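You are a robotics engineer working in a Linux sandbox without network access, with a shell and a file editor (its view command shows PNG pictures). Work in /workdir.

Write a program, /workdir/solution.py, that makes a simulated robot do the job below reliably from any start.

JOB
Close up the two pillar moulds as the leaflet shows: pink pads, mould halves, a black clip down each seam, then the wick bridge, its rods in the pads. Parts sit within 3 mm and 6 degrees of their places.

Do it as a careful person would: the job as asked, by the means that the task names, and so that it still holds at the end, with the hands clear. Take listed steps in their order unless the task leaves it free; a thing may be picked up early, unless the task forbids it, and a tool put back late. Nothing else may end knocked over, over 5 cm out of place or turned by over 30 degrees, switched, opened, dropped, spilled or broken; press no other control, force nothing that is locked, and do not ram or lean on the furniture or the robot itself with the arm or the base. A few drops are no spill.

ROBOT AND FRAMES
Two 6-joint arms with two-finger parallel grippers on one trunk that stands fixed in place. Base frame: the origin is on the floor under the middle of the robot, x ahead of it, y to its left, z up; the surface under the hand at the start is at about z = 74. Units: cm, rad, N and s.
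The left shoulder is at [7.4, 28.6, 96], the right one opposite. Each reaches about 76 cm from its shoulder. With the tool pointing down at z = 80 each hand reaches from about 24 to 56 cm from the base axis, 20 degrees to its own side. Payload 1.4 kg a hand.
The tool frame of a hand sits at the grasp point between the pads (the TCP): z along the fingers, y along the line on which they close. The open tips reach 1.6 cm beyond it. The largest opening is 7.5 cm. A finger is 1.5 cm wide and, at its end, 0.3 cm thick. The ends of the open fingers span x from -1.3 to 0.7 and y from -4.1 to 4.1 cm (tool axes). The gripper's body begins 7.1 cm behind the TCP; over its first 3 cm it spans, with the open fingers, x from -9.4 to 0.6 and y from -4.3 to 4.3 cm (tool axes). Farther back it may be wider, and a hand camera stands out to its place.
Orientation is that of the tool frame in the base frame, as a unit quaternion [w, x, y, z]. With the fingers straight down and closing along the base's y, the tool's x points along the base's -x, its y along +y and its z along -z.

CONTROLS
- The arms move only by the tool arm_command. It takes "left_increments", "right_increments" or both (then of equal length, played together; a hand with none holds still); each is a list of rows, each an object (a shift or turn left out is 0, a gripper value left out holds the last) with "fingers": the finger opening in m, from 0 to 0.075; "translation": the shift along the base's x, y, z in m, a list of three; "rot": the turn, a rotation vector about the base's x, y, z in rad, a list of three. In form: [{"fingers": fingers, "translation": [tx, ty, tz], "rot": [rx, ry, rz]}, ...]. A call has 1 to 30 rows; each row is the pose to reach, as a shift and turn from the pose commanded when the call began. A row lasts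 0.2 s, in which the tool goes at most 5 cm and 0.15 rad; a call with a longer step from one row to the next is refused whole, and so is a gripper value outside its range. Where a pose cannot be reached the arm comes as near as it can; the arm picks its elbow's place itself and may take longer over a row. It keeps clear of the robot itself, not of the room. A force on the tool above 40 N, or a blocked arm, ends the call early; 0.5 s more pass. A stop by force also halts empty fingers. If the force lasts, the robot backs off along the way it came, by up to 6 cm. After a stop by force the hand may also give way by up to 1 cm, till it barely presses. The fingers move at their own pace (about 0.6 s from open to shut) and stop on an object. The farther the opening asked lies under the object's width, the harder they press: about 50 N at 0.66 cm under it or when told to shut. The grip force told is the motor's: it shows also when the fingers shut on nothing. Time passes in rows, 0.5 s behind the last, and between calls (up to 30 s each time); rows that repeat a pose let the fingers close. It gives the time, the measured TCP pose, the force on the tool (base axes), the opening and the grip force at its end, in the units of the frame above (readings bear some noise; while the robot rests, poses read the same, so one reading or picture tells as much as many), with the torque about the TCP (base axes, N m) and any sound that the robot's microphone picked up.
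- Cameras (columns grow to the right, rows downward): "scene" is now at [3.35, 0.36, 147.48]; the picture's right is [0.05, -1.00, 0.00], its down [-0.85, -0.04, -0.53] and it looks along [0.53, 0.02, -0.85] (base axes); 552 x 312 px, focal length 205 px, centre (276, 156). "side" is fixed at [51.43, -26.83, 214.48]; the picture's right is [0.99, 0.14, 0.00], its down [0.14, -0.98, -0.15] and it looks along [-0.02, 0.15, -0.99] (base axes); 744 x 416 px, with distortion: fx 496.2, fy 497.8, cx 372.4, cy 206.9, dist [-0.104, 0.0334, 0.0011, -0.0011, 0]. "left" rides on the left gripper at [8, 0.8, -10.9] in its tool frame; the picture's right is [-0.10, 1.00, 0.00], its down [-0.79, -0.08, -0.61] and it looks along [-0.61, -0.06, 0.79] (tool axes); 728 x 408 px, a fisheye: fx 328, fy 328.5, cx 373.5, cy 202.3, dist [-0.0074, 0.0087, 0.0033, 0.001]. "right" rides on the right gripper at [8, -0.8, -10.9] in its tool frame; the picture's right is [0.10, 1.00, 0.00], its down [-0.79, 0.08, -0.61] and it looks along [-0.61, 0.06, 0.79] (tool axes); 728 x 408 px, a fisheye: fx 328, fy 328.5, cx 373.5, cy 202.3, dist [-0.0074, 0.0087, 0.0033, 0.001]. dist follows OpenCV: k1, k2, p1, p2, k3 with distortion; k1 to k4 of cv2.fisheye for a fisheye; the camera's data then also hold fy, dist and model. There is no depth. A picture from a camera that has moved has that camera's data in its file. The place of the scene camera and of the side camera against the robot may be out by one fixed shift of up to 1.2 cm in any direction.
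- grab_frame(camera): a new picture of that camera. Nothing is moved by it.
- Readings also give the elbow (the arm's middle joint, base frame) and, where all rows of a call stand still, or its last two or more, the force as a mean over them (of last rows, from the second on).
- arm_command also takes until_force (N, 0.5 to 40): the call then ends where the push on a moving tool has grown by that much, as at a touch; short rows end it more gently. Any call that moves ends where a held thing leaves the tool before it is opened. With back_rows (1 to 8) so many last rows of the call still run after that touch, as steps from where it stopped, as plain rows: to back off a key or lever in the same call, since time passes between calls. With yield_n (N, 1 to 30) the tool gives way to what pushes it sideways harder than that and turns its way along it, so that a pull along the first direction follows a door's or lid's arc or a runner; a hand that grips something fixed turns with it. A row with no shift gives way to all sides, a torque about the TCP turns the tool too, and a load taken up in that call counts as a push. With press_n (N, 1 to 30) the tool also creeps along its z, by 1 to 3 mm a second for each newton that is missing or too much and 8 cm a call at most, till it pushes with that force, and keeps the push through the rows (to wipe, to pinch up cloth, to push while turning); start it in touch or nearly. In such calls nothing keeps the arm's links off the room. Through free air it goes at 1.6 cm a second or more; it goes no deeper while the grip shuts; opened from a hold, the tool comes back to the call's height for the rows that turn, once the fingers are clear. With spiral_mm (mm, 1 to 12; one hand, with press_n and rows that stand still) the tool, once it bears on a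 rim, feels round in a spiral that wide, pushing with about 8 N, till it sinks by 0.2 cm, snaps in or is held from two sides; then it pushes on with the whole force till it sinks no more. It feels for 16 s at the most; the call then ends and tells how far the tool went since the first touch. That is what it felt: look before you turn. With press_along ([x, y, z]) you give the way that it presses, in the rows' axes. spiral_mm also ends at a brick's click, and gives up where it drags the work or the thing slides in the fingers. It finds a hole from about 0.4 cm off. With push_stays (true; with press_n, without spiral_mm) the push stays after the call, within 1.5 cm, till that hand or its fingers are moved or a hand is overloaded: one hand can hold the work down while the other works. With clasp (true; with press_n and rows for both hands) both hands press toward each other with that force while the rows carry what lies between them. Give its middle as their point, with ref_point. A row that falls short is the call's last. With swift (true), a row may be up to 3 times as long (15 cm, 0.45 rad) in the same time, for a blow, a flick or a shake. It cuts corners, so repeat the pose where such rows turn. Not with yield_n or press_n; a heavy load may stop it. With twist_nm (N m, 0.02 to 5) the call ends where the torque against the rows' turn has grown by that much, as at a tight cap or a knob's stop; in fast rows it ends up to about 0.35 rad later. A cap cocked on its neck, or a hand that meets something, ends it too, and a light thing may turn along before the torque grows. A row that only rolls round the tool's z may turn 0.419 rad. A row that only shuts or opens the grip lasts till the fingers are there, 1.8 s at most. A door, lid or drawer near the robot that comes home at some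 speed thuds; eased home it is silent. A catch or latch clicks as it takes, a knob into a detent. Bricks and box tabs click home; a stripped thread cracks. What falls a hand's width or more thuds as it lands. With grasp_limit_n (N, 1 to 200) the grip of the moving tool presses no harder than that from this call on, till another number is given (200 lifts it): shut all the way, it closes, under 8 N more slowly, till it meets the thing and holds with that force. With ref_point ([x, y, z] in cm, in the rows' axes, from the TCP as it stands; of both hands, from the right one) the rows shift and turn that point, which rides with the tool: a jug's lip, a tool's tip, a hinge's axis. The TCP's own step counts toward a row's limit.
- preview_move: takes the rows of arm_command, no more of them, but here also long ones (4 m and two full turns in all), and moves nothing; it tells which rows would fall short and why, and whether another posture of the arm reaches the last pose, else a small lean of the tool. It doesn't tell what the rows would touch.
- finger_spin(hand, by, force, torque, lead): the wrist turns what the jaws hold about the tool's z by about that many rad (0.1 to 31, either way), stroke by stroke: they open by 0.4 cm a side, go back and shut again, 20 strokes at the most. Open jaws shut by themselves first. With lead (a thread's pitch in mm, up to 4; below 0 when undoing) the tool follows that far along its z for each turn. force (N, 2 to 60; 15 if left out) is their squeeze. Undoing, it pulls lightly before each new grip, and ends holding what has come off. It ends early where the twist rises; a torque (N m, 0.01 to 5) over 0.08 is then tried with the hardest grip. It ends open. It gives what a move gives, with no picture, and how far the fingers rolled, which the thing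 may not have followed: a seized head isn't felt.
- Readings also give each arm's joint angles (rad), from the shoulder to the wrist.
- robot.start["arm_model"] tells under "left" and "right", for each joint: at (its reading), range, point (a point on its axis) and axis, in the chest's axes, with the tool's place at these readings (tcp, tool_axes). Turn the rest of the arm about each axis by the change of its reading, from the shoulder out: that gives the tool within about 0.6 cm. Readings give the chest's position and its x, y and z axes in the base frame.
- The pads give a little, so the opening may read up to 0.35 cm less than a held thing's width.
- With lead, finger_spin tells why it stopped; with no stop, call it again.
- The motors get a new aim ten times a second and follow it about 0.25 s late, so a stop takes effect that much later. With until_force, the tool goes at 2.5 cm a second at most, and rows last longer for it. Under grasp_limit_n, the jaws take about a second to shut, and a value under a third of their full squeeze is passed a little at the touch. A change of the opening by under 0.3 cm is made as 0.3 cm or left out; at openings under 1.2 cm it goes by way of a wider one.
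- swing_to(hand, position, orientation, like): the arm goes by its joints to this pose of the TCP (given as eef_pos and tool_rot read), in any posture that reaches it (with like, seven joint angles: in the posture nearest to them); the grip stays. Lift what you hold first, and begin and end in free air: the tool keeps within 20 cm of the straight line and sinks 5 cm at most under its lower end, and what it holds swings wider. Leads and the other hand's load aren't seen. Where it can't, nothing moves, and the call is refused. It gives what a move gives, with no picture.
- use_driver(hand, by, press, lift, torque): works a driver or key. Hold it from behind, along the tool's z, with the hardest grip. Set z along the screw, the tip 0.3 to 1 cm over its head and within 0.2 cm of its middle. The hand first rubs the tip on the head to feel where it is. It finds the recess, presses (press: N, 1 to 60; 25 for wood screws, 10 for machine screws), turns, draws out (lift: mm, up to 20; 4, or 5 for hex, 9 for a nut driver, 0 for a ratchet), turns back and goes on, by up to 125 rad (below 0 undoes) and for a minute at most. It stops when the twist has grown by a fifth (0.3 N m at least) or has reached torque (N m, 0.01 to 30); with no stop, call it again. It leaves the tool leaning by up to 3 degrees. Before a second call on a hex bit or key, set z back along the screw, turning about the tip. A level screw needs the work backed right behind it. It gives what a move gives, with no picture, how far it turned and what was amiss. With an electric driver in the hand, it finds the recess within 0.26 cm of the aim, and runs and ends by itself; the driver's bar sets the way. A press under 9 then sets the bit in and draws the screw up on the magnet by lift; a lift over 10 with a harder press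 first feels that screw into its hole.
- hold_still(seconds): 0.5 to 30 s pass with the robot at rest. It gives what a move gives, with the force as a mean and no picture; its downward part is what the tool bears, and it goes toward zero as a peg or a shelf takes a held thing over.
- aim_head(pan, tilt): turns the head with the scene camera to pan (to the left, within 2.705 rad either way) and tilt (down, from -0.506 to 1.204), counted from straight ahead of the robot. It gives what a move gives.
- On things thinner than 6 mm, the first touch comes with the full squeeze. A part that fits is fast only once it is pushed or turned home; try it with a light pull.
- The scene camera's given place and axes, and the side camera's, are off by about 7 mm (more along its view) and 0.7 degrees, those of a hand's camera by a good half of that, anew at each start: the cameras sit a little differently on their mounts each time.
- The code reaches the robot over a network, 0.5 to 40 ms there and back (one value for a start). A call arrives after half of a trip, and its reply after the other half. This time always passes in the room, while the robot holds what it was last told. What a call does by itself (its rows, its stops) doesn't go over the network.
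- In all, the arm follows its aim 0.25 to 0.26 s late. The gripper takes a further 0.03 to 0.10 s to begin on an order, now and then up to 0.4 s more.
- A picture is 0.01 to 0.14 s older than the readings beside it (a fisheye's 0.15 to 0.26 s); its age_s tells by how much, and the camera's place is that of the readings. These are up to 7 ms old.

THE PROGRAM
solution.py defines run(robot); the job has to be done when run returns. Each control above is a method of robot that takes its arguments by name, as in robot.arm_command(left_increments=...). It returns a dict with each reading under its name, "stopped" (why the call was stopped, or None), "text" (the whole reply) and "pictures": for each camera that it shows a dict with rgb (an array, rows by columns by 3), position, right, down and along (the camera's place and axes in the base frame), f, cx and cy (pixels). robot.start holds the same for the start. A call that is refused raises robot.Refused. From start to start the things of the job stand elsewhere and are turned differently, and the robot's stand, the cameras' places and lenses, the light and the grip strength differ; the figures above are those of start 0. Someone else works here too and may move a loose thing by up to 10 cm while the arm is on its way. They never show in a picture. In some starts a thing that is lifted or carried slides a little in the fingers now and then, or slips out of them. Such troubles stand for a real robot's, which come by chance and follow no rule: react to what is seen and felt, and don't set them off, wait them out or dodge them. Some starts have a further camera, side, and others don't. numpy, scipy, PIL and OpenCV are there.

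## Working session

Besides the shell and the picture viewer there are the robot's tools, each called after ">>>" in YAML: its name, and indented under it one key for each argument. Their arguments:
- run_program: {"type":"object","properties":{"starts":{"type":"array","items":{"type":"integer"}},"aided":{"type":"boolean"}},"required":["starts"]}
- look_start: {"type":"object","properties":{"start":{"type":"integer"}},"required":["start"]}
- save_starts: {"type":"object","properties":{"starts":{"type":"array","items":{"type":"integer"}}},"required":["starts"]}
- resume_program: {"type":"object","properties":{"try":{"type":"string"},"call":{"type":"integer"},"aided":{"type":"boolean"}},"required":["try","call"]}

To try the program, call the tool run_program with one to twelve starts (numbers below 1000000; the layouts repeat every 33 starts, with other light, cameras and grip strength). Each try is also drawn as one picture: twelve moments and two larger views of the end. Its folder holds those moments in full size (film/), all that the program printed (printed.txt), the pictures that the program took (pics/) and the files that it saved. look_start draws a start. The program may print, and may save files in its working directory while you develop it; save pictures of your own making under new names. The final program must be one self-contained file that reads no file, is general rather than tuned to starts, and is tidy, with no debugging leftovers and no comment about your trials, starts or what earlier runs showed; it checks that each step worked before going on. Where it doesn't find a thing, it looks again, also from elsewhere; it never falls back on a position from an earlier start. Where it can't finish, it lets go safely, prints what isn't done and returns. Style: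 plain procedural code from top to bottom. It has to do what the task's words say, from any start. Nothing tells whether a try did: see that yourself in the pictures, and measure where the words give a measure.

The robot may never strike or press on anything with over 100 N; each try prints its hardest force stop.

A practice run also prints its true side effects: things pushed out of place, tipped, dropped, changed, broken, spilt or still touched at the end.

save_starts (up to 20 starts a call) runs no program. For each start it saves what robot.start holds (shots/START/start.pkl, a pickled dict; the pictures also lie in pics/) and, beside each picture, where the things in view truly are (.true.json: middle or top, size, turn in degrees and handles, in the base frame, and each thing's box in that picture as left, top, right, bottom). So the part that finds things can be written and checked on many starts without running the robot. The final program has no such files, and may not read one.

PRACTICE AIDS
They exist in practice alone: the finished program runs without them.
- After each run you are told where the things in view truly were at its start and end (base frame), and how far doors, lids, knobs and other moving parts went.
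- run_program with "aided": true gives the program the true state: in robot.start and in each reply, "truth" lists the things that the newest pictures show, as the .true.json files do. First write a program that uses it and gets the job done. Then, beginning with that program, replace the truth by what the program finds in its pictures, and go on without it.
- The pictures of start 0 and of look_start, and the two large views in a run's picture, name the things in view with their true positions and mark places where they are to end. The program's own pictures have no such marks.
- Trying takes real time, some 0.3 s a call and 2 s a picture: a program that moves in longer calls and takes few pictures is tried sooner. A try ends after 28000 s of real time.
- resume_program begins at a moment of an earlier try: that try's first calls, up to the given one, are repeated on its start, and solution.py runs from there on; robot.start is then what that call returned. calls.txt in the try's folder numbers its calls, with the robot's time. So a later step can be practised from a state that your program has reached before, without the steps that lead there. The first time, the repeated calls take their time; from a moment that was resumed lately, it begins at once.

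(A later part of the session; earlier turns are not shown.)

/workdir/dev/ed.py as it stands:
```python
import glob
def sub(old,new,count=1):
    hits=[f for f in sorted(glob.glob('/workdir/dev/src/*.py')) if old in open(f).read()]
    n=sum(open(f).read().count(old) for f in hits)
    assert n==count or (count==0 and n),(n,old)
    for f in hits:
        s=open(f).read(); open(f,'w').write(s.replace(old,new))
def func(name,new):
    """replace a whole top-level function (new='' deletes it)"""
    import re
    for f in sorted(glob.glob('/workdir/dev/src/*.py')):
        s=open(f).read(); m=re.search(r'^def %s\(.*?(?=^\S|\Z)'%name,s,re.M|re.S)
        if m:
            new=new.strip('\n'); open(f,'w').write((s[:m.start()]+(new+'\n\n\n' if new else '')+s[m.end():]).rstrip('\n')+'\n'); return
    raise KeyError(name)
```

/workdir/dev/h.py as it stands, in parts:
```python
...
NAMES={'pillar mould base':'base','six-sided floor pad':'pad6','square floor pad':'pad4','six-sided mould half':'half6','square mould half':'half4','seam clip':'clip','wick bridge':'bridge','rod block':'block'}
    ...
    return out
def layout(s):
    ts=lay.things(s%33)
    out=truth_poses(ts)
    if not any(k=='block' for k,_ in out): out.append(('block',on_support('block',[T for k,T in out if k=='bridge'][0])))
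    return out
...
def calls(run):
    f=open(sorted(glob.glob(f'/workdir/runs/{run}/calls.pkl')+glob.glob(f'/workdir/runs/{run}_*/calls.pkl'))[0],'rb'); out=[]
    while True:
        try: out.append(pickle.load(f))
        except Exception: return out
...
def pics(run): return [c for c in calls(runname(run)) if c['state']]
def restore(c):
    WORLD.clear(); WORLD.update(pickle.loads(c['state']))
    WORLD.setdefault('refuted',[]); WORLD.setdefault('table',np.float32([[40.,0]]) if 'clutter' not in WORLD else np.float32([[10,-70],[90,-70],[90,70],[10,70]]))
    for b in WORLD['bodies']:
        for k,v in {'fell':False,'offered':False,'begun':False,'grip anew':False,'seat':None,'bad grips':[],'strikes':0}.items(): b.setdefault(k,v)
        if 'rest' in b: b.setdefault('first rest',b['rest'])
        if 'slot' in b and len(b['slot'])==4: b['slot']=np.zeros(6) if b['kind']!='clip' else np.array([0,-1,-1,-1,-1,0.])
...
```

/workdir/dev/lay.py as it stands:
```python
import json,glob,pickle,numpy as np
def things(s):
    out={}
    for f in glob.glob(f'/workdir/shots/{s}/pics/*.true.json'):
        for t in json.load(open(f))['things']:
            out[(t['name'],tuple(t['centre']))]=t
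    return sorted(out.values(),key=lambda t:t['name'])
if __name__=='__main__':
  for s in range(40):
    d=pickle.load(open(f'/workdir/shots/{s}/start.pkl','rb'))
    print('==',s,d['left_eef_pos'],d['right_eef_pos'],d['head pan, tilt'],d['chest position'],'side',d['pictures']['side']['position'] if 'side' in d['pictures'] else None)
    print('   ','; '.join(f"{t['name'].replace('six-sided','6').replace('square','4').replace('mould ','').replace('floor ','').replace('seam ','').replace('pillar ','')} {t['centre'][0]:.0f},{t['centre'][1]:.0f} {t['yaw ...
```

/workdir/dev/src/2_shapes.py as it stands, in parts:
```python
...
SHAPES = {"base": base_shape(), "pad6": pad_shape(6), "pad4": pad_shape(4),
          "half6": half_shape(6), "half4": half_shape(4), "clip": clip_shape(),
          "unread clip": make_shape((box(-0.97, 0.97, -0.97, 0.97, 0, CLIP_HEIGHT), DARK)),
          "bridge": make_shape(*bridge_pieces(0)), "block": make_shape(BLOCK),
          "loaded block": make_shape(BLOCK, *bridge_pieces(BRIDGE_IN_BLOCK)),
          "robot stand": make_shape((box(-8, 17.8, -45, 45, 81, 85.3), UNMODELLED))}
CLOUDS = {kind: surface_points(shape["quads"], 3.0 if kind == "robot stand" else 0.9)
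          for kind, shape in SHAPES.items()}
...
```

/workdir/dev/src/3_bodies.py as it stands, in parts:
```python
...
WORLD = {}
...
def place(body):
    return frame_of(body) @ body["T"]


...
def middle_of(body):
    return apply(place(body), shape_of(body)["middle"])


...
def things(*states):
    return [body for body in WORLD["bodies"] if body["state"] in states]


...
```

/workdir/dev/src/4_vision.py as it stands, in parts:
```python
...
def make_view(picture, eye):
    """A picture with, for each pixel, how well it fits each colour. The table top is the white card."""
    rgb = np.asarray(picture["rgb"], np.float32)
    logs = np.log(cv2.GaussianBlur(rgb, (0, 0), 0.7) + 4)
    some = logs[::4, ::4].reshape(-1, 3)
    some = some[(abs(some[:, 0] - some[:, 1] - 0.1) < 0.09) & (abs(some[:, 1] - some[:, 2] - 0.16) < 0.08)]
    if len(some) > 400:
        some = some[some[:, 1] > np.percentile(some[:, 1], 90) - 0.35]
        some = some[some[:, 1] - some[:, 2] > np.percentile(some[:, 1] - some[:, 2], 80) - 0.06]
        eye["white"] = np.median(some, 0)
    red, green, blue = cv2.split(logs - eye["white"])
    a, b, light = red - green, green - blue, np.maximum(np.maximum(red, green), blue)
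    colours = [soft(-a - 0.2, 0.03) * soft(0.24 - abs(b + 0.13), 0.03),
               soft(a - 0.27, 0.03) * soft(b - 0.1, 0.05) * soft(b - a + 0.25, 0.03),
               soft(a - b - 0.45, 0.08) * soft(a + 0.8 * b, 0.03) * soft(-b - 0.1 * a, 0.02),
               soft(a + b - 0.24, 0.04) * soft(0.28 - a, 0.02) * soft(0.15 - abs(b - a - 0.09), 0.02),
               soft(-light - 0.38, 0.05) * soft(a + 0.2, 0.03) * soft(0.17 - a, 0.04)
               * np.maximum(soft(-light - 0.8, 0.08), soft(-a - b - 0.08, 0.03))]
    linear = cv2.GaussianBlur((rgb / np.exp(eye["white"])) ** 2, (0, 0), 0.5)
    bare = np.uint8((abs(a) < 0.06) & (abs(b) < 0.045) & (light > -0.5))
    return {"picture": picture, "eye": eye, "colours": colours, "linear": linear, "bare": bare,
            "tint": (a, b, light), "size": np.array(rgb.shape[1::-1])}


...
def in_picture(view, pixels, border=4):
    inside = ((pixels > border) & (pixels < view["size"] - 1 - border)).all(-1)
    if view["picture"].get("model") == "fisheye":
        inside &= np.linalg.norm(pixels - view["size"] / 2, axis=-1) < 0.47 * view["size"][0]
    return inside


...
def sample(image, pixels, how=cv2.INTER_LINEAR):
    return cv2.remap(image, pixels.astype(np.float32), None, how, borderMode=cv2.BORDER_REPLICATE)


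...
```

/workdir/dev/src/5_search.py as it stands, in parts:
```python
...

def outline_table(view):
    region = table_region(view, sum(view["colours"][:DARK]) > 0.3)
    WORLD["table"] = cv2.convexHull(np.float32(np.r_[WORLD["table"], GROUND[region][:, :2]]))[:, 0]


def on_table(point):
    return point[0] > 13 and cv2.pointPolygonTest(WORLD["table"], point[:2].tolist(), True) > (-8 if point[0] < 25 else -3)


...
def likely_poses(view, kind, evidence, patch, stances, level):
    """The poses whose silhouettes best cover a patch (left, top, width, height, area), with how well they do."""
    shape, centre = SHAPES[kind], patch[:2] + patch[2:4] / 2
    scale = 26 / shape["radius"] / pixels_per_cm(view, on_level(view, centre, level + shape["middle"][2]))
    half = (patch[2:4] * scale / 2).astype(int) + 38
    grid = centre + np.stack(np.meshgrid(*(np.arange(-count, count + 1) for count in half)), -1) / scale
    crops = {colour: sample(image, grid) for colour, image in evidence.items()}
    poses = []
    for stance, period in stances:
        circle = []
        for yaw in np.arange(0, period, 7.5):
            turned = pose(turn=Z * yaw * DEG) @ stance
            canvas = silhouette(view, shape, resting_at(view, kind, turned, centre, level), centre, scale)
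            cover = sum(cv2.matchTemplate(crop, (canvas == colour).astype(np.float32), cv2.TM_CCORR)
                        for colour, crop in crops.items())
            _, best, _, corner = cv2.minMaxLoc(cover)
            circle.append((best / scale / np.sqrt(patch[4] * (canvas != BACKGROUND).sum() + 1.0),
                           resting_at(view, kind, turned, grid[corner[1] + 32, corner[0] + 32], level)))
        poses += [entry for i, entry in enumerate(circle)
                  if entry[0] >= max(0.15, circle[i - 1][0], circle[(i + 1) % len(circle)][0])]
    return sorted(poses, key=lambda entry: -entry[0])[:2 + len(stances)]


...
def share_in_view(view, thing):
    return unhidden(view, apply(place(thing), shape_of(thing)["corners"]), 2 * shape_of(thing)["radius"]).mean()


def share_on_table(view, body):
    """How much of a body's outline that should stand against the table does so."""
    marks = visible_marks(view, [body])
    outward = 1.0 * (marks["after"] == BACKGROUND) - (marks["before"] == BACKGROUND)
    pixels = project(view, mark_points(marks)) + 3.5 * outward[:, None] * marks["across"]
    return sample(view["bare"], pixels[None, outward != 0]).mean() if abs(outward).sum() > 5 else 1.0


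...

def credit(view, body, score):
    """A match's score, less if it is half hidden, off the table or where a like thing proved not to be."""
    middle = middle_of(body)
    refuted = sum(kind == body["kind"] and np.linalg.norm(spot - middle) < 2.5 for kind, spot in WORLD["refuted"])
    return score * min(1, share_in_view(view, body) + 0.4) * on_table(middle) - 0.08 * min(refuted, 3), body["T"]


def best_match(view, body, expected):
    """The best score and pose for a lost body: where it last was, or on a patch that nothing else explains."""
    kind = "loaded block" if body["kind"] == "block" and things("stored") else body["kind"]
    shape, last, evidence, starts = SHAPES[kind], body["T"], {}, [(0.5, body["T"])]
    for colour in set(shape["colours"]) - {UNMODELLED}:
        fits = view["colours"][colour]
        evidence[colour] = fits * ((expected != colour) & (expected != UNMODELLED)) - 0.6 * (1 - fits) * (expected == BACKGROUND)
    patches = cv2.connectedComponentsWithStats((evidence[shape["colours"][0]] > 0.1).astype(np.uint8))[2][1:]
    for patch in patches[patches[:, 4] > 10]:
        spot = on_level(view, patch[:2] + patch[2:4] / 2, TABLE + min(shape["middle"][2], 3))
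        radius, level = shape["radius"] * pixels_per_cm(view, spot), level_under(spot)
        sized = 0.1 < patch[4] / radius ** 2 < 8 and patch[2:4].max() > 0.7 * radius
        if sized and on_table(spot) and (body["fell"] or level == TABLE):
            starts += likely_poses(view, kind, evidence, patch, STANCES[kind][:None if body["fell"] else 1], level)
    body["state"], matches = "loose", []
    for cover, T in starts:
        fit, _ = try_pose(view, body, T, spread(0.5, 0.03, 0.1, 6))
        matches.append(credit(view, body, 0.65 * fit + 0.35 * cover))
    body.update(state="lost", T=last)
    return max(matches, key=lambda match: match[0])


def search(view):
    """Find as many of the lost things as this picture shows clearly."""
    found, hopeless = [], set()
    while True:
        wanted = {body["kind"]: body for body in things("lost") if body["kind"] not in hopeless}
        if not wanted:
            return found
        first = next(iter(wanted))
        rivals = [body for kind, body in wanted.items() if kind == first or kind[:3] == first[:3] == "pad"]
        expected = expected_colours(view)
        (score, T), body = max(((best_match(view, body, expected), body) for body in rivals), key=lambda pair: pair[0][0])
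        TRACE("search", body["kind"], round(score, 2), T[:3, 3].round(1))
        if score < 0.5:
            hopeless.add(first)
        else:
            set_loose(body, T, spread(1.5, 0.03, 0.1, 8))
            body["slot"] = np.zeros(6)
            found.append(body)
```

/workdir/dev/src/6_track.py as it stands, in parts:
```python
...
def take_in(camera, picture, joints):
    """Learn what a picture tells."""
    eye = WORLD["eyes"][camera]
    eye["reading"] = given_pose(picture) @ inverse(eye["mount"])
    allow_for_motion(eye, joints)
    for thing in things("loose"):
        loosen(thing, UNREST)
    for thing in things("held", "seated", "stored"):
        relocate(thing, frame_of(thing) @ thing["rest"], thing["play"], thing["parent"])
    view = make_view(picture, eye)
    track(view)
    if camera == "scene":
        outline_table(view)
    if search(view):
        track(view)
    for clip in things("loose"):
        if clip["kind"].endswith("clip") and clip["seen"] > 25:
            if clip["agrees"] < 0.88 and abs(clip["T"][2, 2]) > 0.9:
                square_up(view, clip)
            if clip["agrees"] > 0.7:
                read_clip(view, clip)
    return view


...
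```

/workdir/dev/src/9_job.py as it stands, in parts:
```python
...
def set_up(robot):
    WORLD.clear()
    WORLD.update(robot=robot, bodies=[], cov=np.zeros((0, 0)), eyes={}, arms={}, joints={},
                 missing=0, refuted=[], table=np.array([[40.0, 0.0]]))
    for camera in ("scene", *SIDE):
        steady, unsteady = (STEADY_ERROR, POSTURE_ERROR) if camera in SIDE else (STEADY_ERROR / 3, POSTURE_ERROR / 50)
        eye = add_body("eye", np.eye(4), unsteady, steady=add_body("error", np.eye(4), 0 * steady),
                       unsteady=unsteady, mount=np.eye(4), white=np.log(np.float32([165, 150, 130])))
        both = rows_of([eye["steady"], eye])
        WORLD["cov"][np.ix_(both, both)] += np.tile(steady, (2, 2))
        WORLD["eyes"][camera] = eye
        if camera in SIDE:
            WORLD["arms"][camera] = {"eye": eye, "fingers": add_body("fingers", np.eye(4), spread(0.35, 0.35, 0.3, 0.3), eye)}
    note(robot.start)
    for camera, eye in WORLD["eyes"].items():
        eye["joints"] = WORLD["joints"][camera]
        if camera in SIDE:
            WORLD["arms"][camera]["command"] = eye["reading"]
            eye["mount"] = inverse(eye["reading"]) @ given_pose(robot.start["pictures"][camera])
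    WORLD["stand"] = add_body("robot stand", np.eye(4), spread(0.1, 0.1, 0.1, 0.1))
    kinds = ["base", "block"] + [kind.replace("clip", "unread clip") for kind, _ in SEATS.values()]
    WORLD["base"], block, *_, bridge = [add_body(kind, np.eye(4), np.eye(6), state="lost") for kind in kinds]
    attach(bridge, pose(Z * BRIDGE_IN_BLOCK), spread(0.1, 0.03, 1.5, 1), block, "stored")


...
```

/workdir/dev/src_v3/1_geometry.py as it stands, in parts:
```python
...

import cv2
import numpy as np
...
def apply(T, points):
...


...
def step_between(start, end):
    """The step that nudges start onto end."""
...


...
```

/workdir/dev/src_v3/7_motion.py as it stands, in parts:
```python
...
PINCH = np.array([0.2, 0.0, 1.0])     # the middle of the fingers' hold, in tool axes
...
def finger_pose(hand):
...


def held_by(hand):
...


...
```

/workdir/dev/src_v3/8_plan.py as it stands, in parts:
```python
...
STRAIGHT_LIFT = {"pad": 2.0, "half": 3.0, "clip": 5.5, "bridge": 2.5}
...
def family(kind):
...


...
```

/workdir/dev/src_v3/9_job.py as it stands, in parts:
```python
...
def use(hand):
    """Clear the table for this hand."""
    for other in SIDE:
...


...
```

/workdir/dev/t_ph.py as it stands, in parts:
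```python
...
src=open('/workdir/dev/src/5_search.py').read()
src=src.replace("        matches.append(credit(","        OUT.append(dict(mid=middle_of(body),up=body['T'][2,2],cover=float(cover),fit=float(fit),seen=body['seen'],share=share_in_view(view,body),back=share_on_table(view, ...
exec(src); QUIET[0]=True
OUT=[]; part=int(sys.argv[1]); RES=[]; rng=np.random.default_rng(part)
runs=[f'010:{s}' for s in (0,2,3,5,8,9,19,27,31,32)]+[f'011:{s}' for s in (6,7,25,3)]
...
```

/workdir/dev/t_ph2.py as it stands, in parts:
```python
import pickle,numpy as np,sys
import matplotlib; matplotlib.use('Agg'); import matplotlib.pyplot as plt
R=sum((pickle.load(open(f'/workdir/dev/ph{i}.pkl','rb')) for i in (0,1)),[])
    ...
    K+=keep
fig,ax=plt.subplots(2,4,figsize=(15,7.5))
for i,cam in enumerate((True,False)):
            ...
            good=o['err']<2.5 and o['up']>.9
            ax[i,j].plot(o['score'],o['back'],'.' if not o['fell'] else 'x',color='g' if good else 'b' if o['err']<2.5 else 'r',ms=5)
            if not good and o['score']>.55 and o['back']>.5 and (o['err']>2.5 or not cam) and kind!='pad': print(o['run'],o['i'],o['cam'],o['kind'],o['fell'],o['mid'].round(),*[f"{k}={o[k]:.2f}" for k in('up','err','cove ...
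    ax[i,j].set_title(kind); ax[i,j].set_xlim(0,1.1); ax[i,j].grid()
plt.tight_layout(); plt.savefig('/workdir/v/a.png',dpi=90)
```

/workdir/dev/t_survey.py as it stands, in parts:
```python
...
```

View /workdir/v/a.png

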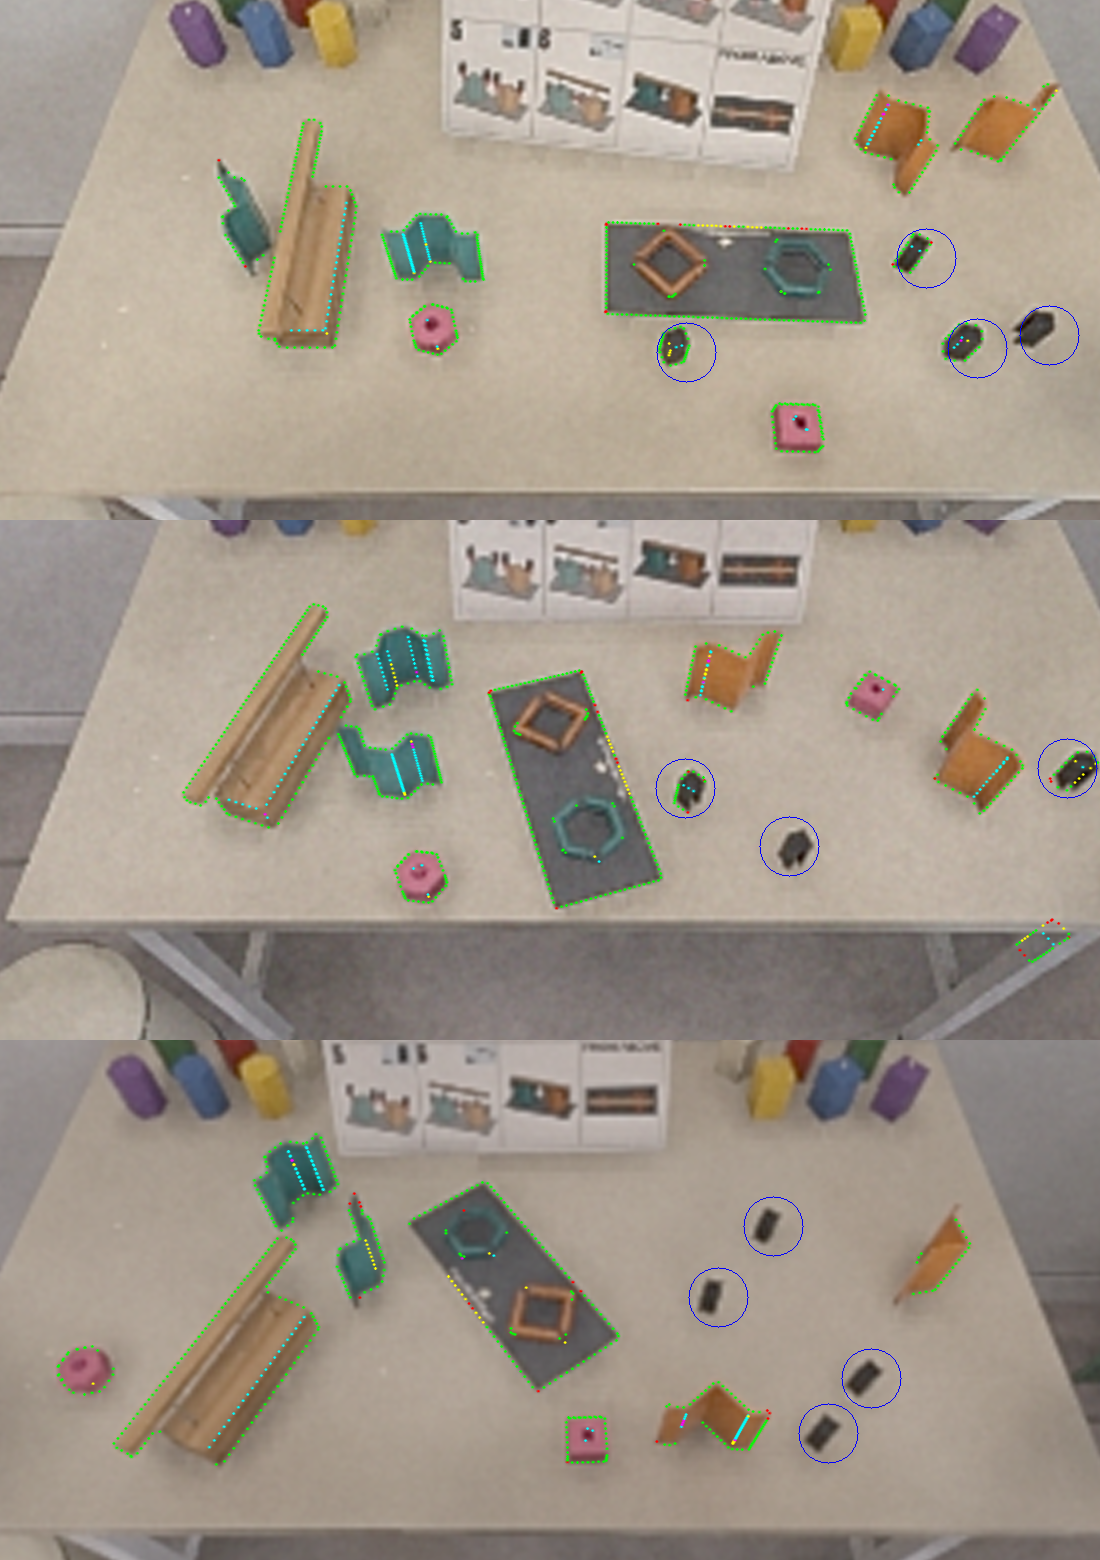

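```bash
cd /workdir/dev; python - <<'E'
s=open('t_ph2.py').read()
s=s.replace("import matplotlib; matplotlib.use('Agg'); import matplotlib.pyplot as plt","import cv2")
s=s.replace("fig,ax=plt.subplots(2,4,figsize=(15,7.5))","im=np.full((600,1320,3),255,np.uint8)")
s=s.replace("ax[i,j].plot(o['score'],o['back'],'.' if not o['fell'] else 'x',color='g' if good else 'b' if o['err']<2.5 else 'r',ms=5)","cv2.circle(im,(int(j*330+10+280*np.clip(o['score'],0,1.1)),int(i*300+290-270*o['back'])),2,(0,150,0) if good else (255,0,0) if o['err']<2.5 else (0,0,255),1 if o['fell'] else -1)")
s=s.replace("ax[i,j].set_title(kind); ax[i,j].set_xlim(0,1.1); ax[i,j].grid()","cv2.rectangle(im,(j*330+10,i*300+20),(j*330+290,i*300+290),(0,0,0)); cv2.line(im,(j*330+150,i*300+20),(j*330+150,i*300+290),(160,160,160)); cv2.putText(im,kind,(j*330+10,i*300+15),0,.5,(0,0,0))")
s=s.replace("plt.tight_layout(); plt.savefig('/workdir/v/a.png',dpi=90)","cv2.imwrite('/workdir/v/a.png',im)")
open('t_ph2.py','w').write(s)
E
python t_ph2.py | head -50
```

```text
010:0 0 scene half4 True [42. 30. 79.] up=-0.00 err=42.76 cover=0.21 fit=0.75 seen=48.00 share=1.00 back=1.00 ppc=2.45 score=0.56
011:25 0 scene half6 True [52. 25. 80.] up=1.00 err=10.56 cover=0.60 fit=0.56 seen=47.00 share=1.00 back=0.90 ppc=2.29 score=0.58
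010:3 0 scene clip True [ 22. -33.  75.] up=-0.00 err=18.20 cover=0.52 fit=0.66 seen=17.00 share=1.00 back=0.65 ppc=2.39 score=0.61
010:8 0 scene clip True [54. 10. 76.] up=-0.00 err=17.11 cover=0.64 fit=0.64 seen=8.00 share=1.00 back=1.00 ppc=2.31 score=0.64
010:8 1 scene clip True [45.  2. 76.] up=0.00 err=8.12 cover=0.65 fit=0.63 seen=5.00 share=1.00 back=1.00 ppc=2.45 score=0.64
010:8 1 scene clip True [55.  3. 77.] up=1.00 err=11.31 cover=0.34 fit=0.68 seen=6.00 share=1.00 back=1.00 ppc=2.34 score=0.56
011:6 0 scene clip True [52.  8. 77.] up=1.00 err=16.99 cover=0.38 fit=0.65 seen=8.00 share=1.00 back=1.00 ppc=2.27 score=0.56
011:25 2 scene clip True [53. 24. 77.] up=1.00 err=22.69 cover=0.83 fit=0.42 seen=2.00 share=1.00 back=1.00 ppc=2.19 score=0.56
010:2 0 scene clip True [33. -2. 76.] up=0.00 err=21.07 cover=0.73 fit=0.49 seen=3.00 share=1.00 back=1.00 ppc=3.00 score=0.57
010:2 104 scene clip True [33.  1. 76.] up=-0.00 err=9.25 cover=0.48 fit=0.59 seen=4.00 share=1.00 back=1.00 ppc=3.03 score=0.55
010:5 0 scene clip True [40.  6. 76.] up=-0.00 err=32.14 cover=0.68 fit=0.53 seen=3.00 share=1.00 back=1.00 ppc=2.91 score=0.58
010:5 0 scene clip True [40. 10. 76.] up=0.00 err=35.80 cover=0.62 fit=0.52 seen=3.00 share=1.00 back=1.00 ppc=2.89 score=0.56
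010:5 0 scene clip True [35. -4. 76.] up=0.00 err=26.49 cover=0.67 fit=0.49 seen=3.00 share=1.00 back=1.00 ppc=2.98 score=0.55
010:9 3 scene clip True [38. 15. 77.] up=1.00 err=23.03 cover=0.68 fit=0.66 seen=7.00 share=1.00 back=1.00 ppc=2.78 score=0.67
010:27 1 scene clip True [61. 10. 76.] up=0.00 err=30.73 cover=0.55 fit=0.61 seen=5.00 share=1.00 back=1.00 ppc=2.04 score=0.59
010:27 1 scene clip True [54. 12. 76.] up=-0.00 err=30.93 cover=0.64 fit=0.52 seen=3.00 share=1.00 back=1.00 ppc=2.12 score=0.56
011:7 0 scene clip True [ 57. -14.  76.] up=-0.00 err=12.87 cover=0.40 fit=0.79 seen=11.00 share=1.00 back=1.00 ppc=2.61 score=0.66
011:7 0 scene clip True [45. -6. 76.] up=0.00 err=15.80 cover=0.32 fit=0.73 seen=6.00 share=1.00 back=1.00 ppc=2.84 score=0.58
011:7 0 scene clip True [59. -9. 77.] up=1.00 err=17.22 cover=0.49 fit=0.62 seen=7.00 share=1.00 back=1.00 ppc=2.62 score=0.57
011:3 0 scene clip True [ 22. -33.  75.] up=-0.00 err=18.26 cover=0.59 fit=0.65 seen=17.00 share=1.00 back=0.65 ppc=2.39 score=0.62
011:3 0 scene clip True [ 49. -28.  76.] up=-0.00 err=11.37 cover=0.83 fit=0.45 seen=2.00 share=1.00 back=1.00 ppc=2.19 score=0.58
011:3 0 scene clip True [ 48. -22.  77.] up=1.00 err=13.99 cover=0.56 fit=0.57 seen=4.00 share=1.00 back=1.00 ppc=2.28 score=0.57
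010:3 6 right base False [ 47. -31.  75.] up=1.00 err=11.38 cover=1.18 fit=0.56 seen=219.00 share=0.58 back=0.62 ppc=20.94 score=0.76
010:0 24 left half4 True [ 49. -14.  78.] up=1.00 err=3.55 cover=0.77 fit=0.46 seen=145.00 share=1.00 back=0.62 ppc=9.26 score=0.57
010:3 58 right half6 True [52. 43. 75.] up=-0.00 err=11.37 cover=0.72 fit=0.76 seen=58.00 share=0.70 back=0.68 ppc=5.08 score=0.75
010:3 6 right half6 False [48. 17. 78.] up=1.00 err=5.25 cover=0.67 fit=0.82 seen=43.00 share=0.50 back=0.54 ppc=6.01 score=0.69
010:3 6 right half6 True [48. 17. 78.] up=1.00 err=5.25 cover=0.67 fit=0.82 seen=43.00 share=0.50 back=0.54 ppc=6.01 score=0.69
010:8 15 left half4 True [73. -2. 75.] up=0.00 err=5.96 cover=0.54 fit=0.56 seen=65.00 share=0.67 back=0.77 ppc=10.28 score=0.55
010:31 53 right half4 True [ 50. -47.  75.] up=0.00 err=6.60 cover=0.48 fit=0.77 seen=65.00 share=0.50 back=0.74 ppc=8.43 score=0.60
010:2 55 right half6 True [61. 28. 75.] up=-0.00 err=6.35 cover=0.76 fit=0.44 seen=127.00 share=0.80 back=0.56 ppc=9.42 score=0.55
010:2 9 left half6 False [46. 21. 79.] up=1.00 err=3.67 cover=0.56 fit=0.58 seen=70.00 share=0.82 back=0.99 ppc=9.32 score=0.58
010:2 9 left half6 True [46. 21. 79.] up=1.00 err=3.67 cover=0.56 fit=0.58 seen=70.00 share=0.82 back=0.99 ppc=9.32 score=0.58
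010:2 38 left half4 True [ 43. -21.  76.] up=0.00 err=6.13 cover=0.74 fit=0.53 seen=107.00 share=0.72 back=0.60 ppc=7.88 score=0.60
010:5 34 right half6 False [57. 19. 78.] up=1.00 err=3.09 cover=0.65 fit=0.50 seen=87.00 share=0.70 back=0.71 ppc=9.63 score=0.55
010:5 34 right half6 True [57. 19. 78.] up=1.00 err=3.09 cover=0.65 fit=0.50 seen=87.00 share=0.70 back=0.71 ppc=9.63 score=0.55
010:5 8 right half6 True [54. 23. 75.] up=-0.00 err=4.29 cover=0.59 fit=0.64 seen=73.00 share=0.50 back=0.74 ppc=8.61 score=0.56
010:27 35 left half6 False [64. 27. 78.] up=1.00 err=3.33 cover=0.70 fit=0.81 seen=45.00 share=0.33 back=0.77 ppc=10.84 score=0.56
010:27 35 left half6 True [66. 28. 78.] up=1.00 err=3.77 cover=0.60 fit=0.63 seen=54.00 share=0.60 back=0.61 ppc=10.33 score=0.62
010:27 18 left half4 True [ 37. -24.  75.] up=-0.00 err=9.38 cover=0.74 fit=0.49 seen=171.00 share=1.00 back=0.53 ppc=11.60 score=0.58
010:32 22 left half4 True [ 65. -17.  75.] up=-0.00 err=6.46 cover=0.73 fit=0.65 seen=59.00 share=0.61 back=0.71 ppc=6.93 score=0.68
011:7 53 right half6 False [48. -0. 79.] up=1.00 err=3.68 cover=0.87 fit=0.65 seen=58.00 share=0.42 back=0.69 ppc=15.81 score=0.60
010:0 13 right clip True [ 54. -26.  75.] up=0.00 err=1.78 cover=0.52 fit=0.67 seen=30.00 share=0.62 back=0.74 ppc=10.91 score=0.62
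010:0 24 left clip True [ 64. -38.  75.] up=0.00 err=5.36 cover=0.55 fit=0.70 seen=33.00 share=0.62 back=0.88 ppc=5.27 score=0.65
010:3 62 left clip True [ 43. -13.  77.] up=1.00 err=6.02 cover=0.35 fit=0.80 seen=12.00 share=1.00 back=1.00 ppc=6.06 score=0.64
010:3 62 left clip True [22. 16. 75.] up=-0.00 err=32.57 cover=0.57 fit=0.71 seen=30.00 share=0.50 back=0.53 ppc=8.86 score=0.60
010:3 64 left clip True [ 43. -13.  77.] up=1.00 err=6.14 cover=0.28 fit=0.76 seen=14.00 share=1.00 back=1.00 ppc=5.98 score=0.59
010:3 34 right clip True [ 39. -50.  75.] up=0.00 err=1.31 cover=0.60 fit=0.55 seen=56.00 share=1.00 back=0.70 ppc=4.95 score=0.57
010:3 75 right clip True [ 38. -53.  75.] up=0.00 err=3.39 cover=0.78 fit=0.66 seen=58.00 share=1.00 back=0.71 ppc=7.63 score=0.70
010:8 94 right clip False [64. -7. 76.] up=1.00 err=4.29 cover=2.22 fit=0.35 seen=56.00 share=1.00 back=0.61 ppc=14.83 score=1.01
010:8 94 right clip True [64. -7. 76.] up=1.00 err=4.29 cover=2.22 fit=0.35 seen=56.00 share=1.00 back=0.61 ppc=14.83 score=1.01Exception ignored on flushing sys.stdout:
BrokenPipeError: [Errno 32] Broken pipe
```

View /workdir/v/a.png

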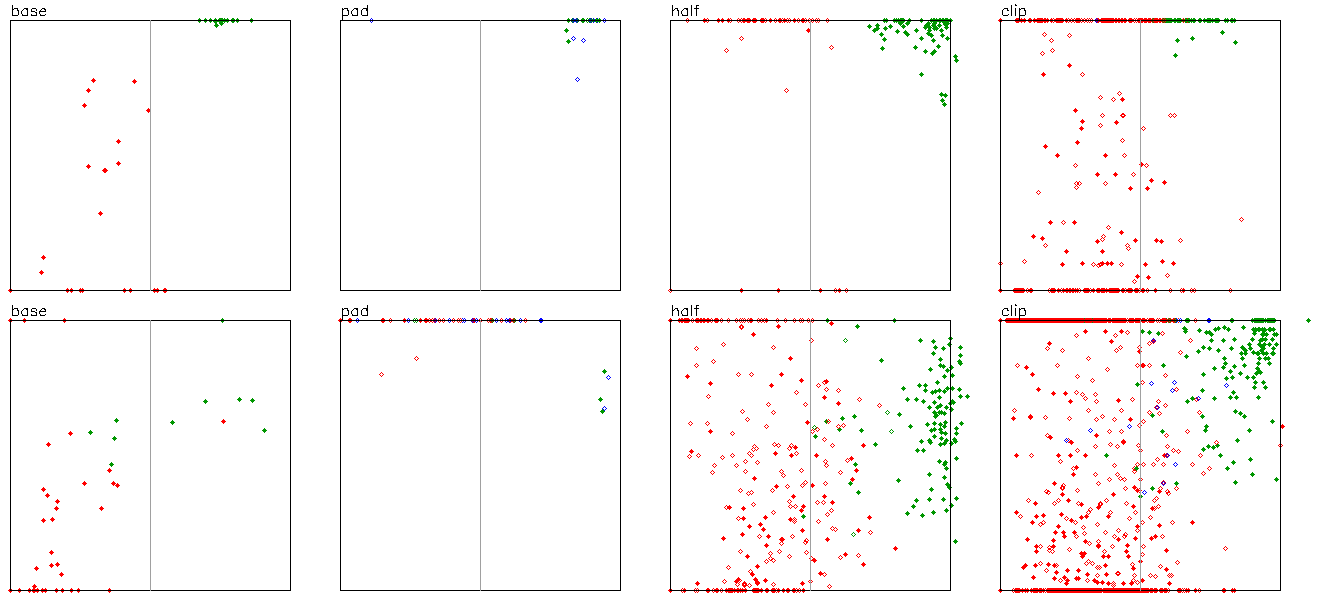

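```bash
cd /workdir/dev; export OMP_NUM_THREADS=1; python - <<'E'
from ed import *
func('outline_table','')
func('on_table','''
def in_work_area(point):
    return 13 < point[0] < 85 and abs(point[1]) < 75
''')
sub('''    if camera == "scene":
        outline_table(view)
''','')
sub('''joints={},
                 missing=0, refuted=[], table=np.array([[40.0, 0.0]]))''','''joints={}, missing=0, refuted=[])''')
sub('and on_table(spot) and','and in_work_area(spot) and')
sub('''    crops = {colour: sample(image, grid) for colour''','''    crops = {colour: sample(image, grid) * in_picture(view, grid, 0) for colour''')
sub('if abs(outward).sum() > 5 else 1.0','if abs(outward).sum() > 5 else 0.6')
sub(''',
            "tint": (a, b, light), "size"''',''',
            "size"''')
func('credit','''
def credit(view, body, score):
    """A match's score, less if it is half hidden, not on the table, or where a like thing proved not to be."""
    middle, backdrop = middle_of(body), share_on_table(view, body)
    score *= min(1, share_in_view(view, body) + 0.4) * in_work_area(middle)
    score = score * backdrop + 0.25 if view["eye"] is WORLD["eyes"]["scene"] else score * min(1, backdrop + 0.65)
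    refuted = sum(kind == body["kind"] and np.linalg.norm(spot - middle) < 2.5 for kind, spot in WORLD["refuted"])
    return score - 0.04 * min(refuted, 3), body["T"]
''')
sub('if score < 0.5:\n            hopeless','if score < 0.77:\n            hopeless')
E
sed -i "s/; WORLD.setdefault('table'.*$//" h.py t_survey.py; sed -i "s/; px=project(view,np.c_\[WORLD\['table'\].*ims.append(im)/; ims.append(im)/" t_survey.py
sed -i 's/default_rng(part)/default_rng(part+7)/' t_ph.py; sed -i "s/o\['score'\]>.55 and o\['back'\]>.5/o['score']>.75/; s/j\*330+150/j*330+226/g" t_ph2.py
python t_survey.py | sed 's/unread //g'; (python t_ph.py 0 12 > /tmp/p0 2>&1 & python t_ph.py 1 12 >/tmp/p1 2>&1; wait); python t_ph2.py | head -30
```

```text
0 2.9 205 [1.02, 1.17, 1.14, 1.13, 1.19, 1.03, 1.08, 0.99, 0.93, 0.92, 0.89, 1.02] lost [] wrong [('half6', np.float64(2.6))]
11 2.4 258 [1.12, 1.01, 1.19, 1.16, 1.11, 0.25, 1.16, 1.1, 1.07, 1.03, 0.95, 0.4] lost ['half6', 'clip'] wrong []
12 2.2 194 [1.0, 1.2, 1.16, 1.12, 1.2, 0.79, 1.08, 0.88, 0.89, 0.85, 0.85, 0.83] lost [] wrong [('half6', np.float64(3.6))]
19 2.3 228 [1.0, 1.11, 1.14, 1.14, 1.21, 1.21, 1.1, 0.97, 0.99, 0.91, 0.89, 0.88] lost [] wrong []
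2 2.3 234 [0.98, 1.22, 1.16, 1.16, 1.15, 0.93, 0.95, 0.93, 0.93, 0.9, 0.89, 0.85] lost [] wrong []
27 2.0 189 [0.98, 1.15, 1.13, 1.07, 1.16, 0.97, 1.06, 1.05, 0.86, 0.85, 0.83, 0.82] lost [] wrong []
3 2.2 198 [0.92, 1.23, 1.15, 1.14, 1.2, 0.95, 1.17, 1.04, 0.94, 0.91, 0.85, 0.83] lost [] wrong []
31 2.7 202 [1.01, 1.11, 1.15, 1.11, 1.19, 1.16, 1.13, 1.08, 1.01, 0.87, 0.86, 0.84] lost [] wrong []
32 2.7 199 [0.98, 1.03, 1.12, 1.09, 1.15, 1.02, 1.07, 1.02, 0.97, 0.89, 0.85, 0.82] lost [] wrong []
5 2.0 232 [1.05, 1.18, 1.15, 1.12, 1.18, 1.17, 1.22, 0.97, 1.09, 1.04, 1.0, 0.96] lost [] wrong []
8 1.8 206 [0.97, 1.21, 1.16, 0.96, 1.13, 0.93, 1.1, 1.05, 0.9, 0.85, 0.84, 0.81] lost [] wrong []
9 2.0 222 [1.05, 1.21, 1.16, 1.15, 1.23, 1.13, 1.07, 1.02, 1.06, 1.02, 0.89, 0.88] lost [] wrong []
1 2.3 257 [1.02, 1.38, 1.2, 1.16, 1.26, 1.23, 1.08, 1.0, 1.14, 1.13, 1.13, 1.11] lost [] wrong []
10 2.0 248 [0.99, 1.22, 1.15, 1.12, 1.1, 1.07, 0.99, 0.9, 1.0, 0.9, 0.89, 0.84] lost [] wrong []
25 1.8 198 [0.93, 1.39, 1.12, 0.98, 1.21, 1.11, 1.2, 1.07, 0.93, 0.93, 0.8, 0.45] lost ['clip'] wrong []
4 1.9 201 [0.98, 1.36, 1.14, 1.14, 1.2, 1.1, 1.1, 1.0, 0.82, 0.82, 0.79, 0.7] lost ['clip'] wrong []
6 2.4 197 [0.94, 1.27, 1.14, 1.06, 1.08, 1.04, 1.14, 1.04, 1.0, 0.99, 0.92, 0.79] lost [] wrong []
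7 1.6 236 [1.04, 1.23, 1.16, 1.12, 1.24, 1.24, 1.24, 1.05, 1.07, 1.05, 1.01, 1.05] lost [] wrong []
010:8 0 scene half6 True [54.  5. 79.] up=1.00 err=16.01 cover=0.44 fit=0.56 seen=60.00 share=1.00 back=1.00 ppc=2.41 score=0.77
011:25 0 scene half6 True [52. 25. 80.] up=1.00 err=10.56 cover=0.60 fit=0.56 seen=47.00 share=1.00 back=0.90 ppc=2.29 score=0.77
010:9 9 scene half6 True [36. 60. 75.] up=-0.00 err=6.25 cover=0.72 fit=0.75 seen=63.00 share=1.00 back=0.90 ppc=2.24 score=0.92
010:8 0 scene clip True [54. 10. 76.] up=-0.00 err=17.11 cover=0.64 fit=0.64 seen=8.00 share=1.00 back=1.00 ppc=2.31 score=0.89
011:6 0 scene clip True [52.  8. 77.] up=1.00 err=16.99 cover=0.38 fit=0.65 seen=8.00 share=1.00 back=1.00 ppc=2.27 score=0.81
011:7 0 scene clip True [ 57. -14.  76.] up=-0.00 err=12.87 cover=0.40 fit=0.79 seen=11.00 share=1.00 back=1.00 ppc=2.61 score=0.91
011:3 0 scene clip True [ 39. -12.  75.] up=-0.00 err=2.55 cover=0.55 fit=0.55 seen=28.00 share=1.00 back=1.00 ppc=2.39 score=0.80
011:6 16 right half6 False [65. 30. 78.] up=1.00 err=4.48 cover=0.86 fit=0.81 seen=50.00 share=0.57 back=0.37 ppc=8.78 score=0.81
011:6 16 right half6 True [65. 30. 78.] up=1.00 err=4.48 cover=0.86 fit=0.81 seen=50.00 share=0.57 back=0.37 ppc=8.78 score=0.81
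011:7 44 left half4 False [ 60. -20.  79.] up=1.00 err=4.25 cover=0.80 fit=0.75 seen=66.00 share=0.58 back=0.44 ppc=6.12 score=0.75
011:7 44 left half4 True [ 60. -20.  79.] up=1.00 err=4.25 cover=0.80 fit=0.75 seen=66.00 share=0.58 back=0.44 ppc=6.12 score=0.75
010:31 71 left clip True [ 46. -17.  75.] up=0.00 err=4.00 cover=1.73 fit=0.46 seen=58.00 share=1.00 back=0.45 ppc=6.95 score=0.90
011:25 61 left clip True [68. -3. 75.] up=0.00 err=1.91 cover=0.83 fit=0.80 seen=58.00 share=1.00 back=0.76 ppc=7.59 score=0.81
010:2 108 left clip True [ 49. -24.  75.] up=0.00 err=1.72 cover=0.68 fit=0.83 seen=20.00 share=0.62 back=0.75 ppc=10.01 score=0.78
010:5 17 left clip True [ 54. -24.  75.] up=0.00 err=1.63 cover=0.74 fit=0.86 seen=25.00 share=0.88 back=0.92 ppc=8.00 score=0.82
010:5 31 left clip True [ 37. -47.  75.] up=0.00 err=1.85 cover=0.82 fit=0.72 seen=58.00 share=1.00 back=0.90 ppc=5.90 score=0.76
```

```bash
cd /workdir/dev; export OMP_NUM_THREADS=1; python - <<'E'
from ed import *
sub('if abs(outward).sum() > 5 else 0.6','if abs(outward).sum() > 11 else 0.6')
sub('0.65 * fit + 0.35 * cover))','0.65 * fit + 0.35 * min(cover, 1)))')
E
cat > t_mv.py <<'E'
exec(open('/workdir/dev/h.py').read())
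import collections
PICK=collections.defaultdict(list); SEAT=collections.defaultdict(list); LAG=[]
for d in sorted(glob.glob('/workdir/runs/01[01]_*')):
    r=d.split('/')[-1]; C=calls(r); prev=None; out=[]
    for c in C:
        tr=c['reply'].get('truth')
        if not tr or c['name']!='grab_frame' or c['n']>120: continue
        if prev is None: prev=[]
        for t in tr:
            k=NAMES.get(t['name'])
            if k and t['foot_top_z'][0]<74.05:
                e=min(np.linalg.norm(apply(T,SHAPES[k]['middle'])[:2]-t['centre'][:2]) for kk,T in layout(int(r.split('start')[1])) if kk==k) if k not in prev else 0
                if e>1.5: prev.append(k); out.append((c['n'],k,round(float(e),1)))
    print(r,out,flush=True)
E
sed -i 's/^def layout(s):/@functools.lru_cache(None)\ndef layout(s):/' h.py; python t_mv.py
```

```text
010_start0 []
010_start11 []
010_start12 []
010_start19 []
010_start2 [(9, 'pad6', 9.8)]
010_start27 []
010_start3 [(77, 'half6', 7.7)]
010_start31 []
010_start32 [(105, 'half4', 31.3)]
010_start5 []
010_start8 [(117, 'half4', 35.9)]
010_start9 [(8, 'pad6', 5.4)]
011_start1 []
011_start10 [(108, 'half4', 13.3)]
011_start11 []
011_start12 [(19, 'pad6', 3.9)]
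011_start2 []
011_start25 [(108, 'half4', 35.5)]
011_start27 []
011_start3 [(80, 'half6', 7.6)]
011_start4 [(65, 'half6', 1.8)]
011_start6 [(96, 'half4', 11.9)]
011_start7 [(24, 'pad6', 20.7), (117, 'half6', 12.2)]
011_start9 []
```

```bash
cd /workdir/dev; export OMP_NUM_THREADS=1; cat > t_mv.py <<'E'
exec(open('/workdir/dev/h.py').read())
import collections
PICK=collections.defaultdict(list); SEAT=collections.defaultdict(list); LAG=[]
for r in [f'010:{s}' for s in (0,2,3,5,8,9,19,31,32)]+[f'011:{s}' for s in (6,7,3,27,2,9)]:
    P=pics(r)
    for i,(a,b) in enumerate(zip(P,P[1:])):
        cam=a['kw']['camera']
        if cam=='scene': continue
        restore(a); F=finger_pose(cam); held=held_by(cam); C=(place(WORLD['eyes'][cam])@WORLD['eyes'][cam]['mount'])[:3,3]
        LAG.append(step_between(WORLD['arms'][cam]['command'],WORLD['eyes'][cam]['reading'])[:3] if not held else [0,0,0])
        near=[(x['number'],np.linalg.norm(apply(place(x),CLOUDS[x['kind']])-apply(F,PINCH),axis=1).min()) for x in things('loose','stored') if family(x['kind']) in STRAIGHT_LIFT] if not held else []
        st=[(x['number'],np.linalg.norm(middle_of(x)-C)) for x in things('seated')]
        restore(b)
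        for n,d in sorted(near,key=lambda e:e[1])[:1]:
            x=WORLD['bodies'][n]
            if 1<d<6.5: PICK[family(x['kind'])].append((round(x['agrees'],2),x['seen'],round(d,1),r,i))
        for n,d in st:
            x=WORLD['bodies'][n]
            if d<30 and x['seen']>=20: SEAT[family(x['kind'])].append((round(x['agrees'],2),x['seen'],round(d),r,i))
for D in (PICK,SEAT):
  for k,v in D.items(): print(k,len(v),str(sorted(v)[:7]).replace('np.float64',''),'\n   ',str(sorted(v,key=lambda e:e[1])[:3]).replace('np.float64','') if D is PICK else '')
LAG=np.array(LAG); print(LAG.min(0),LAG.max(0))
E
python t_mv.py
```

```text
pad 81 [((0.84), 61, (5.5), '010:0', 13), ((0.85), 69, (5.3), '011:3', 13), ((0.86), 44, (2.1), '010:9', 2), ((0.86), 70, (5.3), '011:27', 2), ((0.87), 71, (5.5), '011:6', 11), ((0.88), 71, (1.9), '010:31', 16), ((0.88), 71, (1.9), '010:9', 22)] 
    [((0.89), 31, (5.5), '010:5', 13), ((0.95), 41, (1.9), '010:5', 14), ((0.86), 44, (2.1), '010:9', 2)]
half 205 [((0.74), 148, (1.6), '010:0', 35), ((0.77), 50, (4.8), '010:2', 46), ((0.79), 145, (1.3), '010:0', 36), ((0.81), 37, (4.7), '011:2', 35), ((0.84), 22, (1.6), '011:2', 36), ((0.84), 141, (2.1), '011:7', 70), ((0.84), 145, (1.5), '010:32', 76)] 
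    [((0.84), 22, (1.6), '011:2', 36), ((0.88), 25, (1.5), '010:2', 47), ((0.93), 25, (1.7), '010:2', 48)]
clip 217 [((0.27), 29, (1.3), '010:31', 169), ((0.54), 9, (4.7), '010:2', 91), ((0.54), 20, (1.7), '010:2', 92), ((0.71), 27, (5.3), '010:31', 168), ((0.77), 42, (2.1), '011:2', 142), ((0.79), 56, (1.6), '010:32', 113), ((0.8), 42, (4.6), '011:2', 136)] 
    [((0.54), 9, (4.7), '010:2', 91), ((0.54), 20, (1.7), '010:2', 92), ((0.96), 23, (4.9), '010:19', 112)]
bridge 37 [((0.42), 75, (5.0), '010:0', 144), ((0.75), 66, (4.9), '011:3', 154), ((0.76), 83, (2.0), '010:19', 161), ((0.83), 108, (2.0), '011:7', 153), ((0.84), 111, (2.0), '011:7', 152), ((0.85), 121, (1.9), '011:3', 155), ((0.89), 102, (4.9), '010:19', 160)] 
    [((0.98), 43, (2.1), '011:27', 193), ((0.97), 46, (2.1), '010:0', 145), ((0.96), 61, (4.8), '011:27', 192)]
pad 385 [((0.17), 21, 23, '011:9', 102), ((0.18), 22, 23, '011:9', 101), ((0.21), 21, 18, '010:0', 123), ((0.21), 22, 23, '011:9', 103), ((0.21), 22, 24, '011:9', 99), ((0.23), 20, 21, '011:9', 104), ((0.23), 22, 23, '011:9', 100)] 
    
half 2171 [((0.02), 48, 22, '010:32', 121), ((0.04), 50, 23, '010:32', 120), ((0.05), 25, 12, '010:9', 88), ((0.1), 30, 15, '010:9', 87), ((0.1), 51, 24, '010:19', 89), ((0.12), 38, 23, '010:19', 90), ((0.13), 31, 13, '010:9', 88)] 
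    
clip 320 [((0.13), 23, 14, '011:2', 144), ((0.45), 23, 15, '011:2', 109), ((0.49), 23, 12, '011:6', 103), ((0.49), 27, 18, '010:5', 85), ((0.51), 21, 12, '011:2', 146), ((0.52), 21, 17, '011:2', 105), ((0.52), 22, 15, '010:31', 146)] 
    
bridge 14 [((0.85), 110, 23, '010:31', 209), ((0.85), 146, 18, '010:19', 171), ((0.86), 148, 21, '010:0', 155), ((0.9), 115, 24, '011:3', 175), ((0.92), 54, 27, '011:27', 206), ((0.92), 113, 25, '011:2', 173), ((0.93), 120, 26, '011:7', 165)] 
    
[-2.05 -0.73 -0.89] [0.98 0.53 1.32]
```

```bash
cd /workdir/dev; export OMP_NUM_THREADS=1; cat >> t_mv.py <<'E'
for k,v in SEAT.items(): print(k,[(m,min([e[0] for e in v if e[1]>=m]+[9]).__float__(),sum(e[1]>=m for e in v)) for m in (30,40,60,80,100,150)])
print(np.sort(LAG[:,2])[-12:], np.sort(np.linalg.norm(LAG,axis=1))[-12:])
E
python t_mv.py | tail -n 5
```

```text
pad [(30, 0.33, 251), (40, 0.55, 100), (60, 0.8, 1), (80, 9.0, 0), (100, 9.0, 0), (150, 9.0, 0)]
half [(30, 0.02, 1544), (40, 0.02, 832), (60, 0.69, 291), (80, 0.74, 145), (100, 0.74, 107), (150, 0.84, 3)]
clip [(30, 0.64, 163), (40, 0.64, 66), (60, 0.8, 3), (80, 9.0, 0), (100, 9.0, 0), (150, 9.0, 0)]
bridge [(30, 0.85, 14), (40, 0.85, 14), (60, 0.85, 13), (80, 0.85, 13), (100, 0.85, 12), (150, 0.94, 4)]
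[0.59 0.59 0.61 0.62 0.62 0.63 0.64 0.72 0.76 0.88 1.16 1.32] [0.75 0.77 0.78 0.84 0.89 0.97 0.97 1.3  1.4  1.44 1.46 2.17]
```

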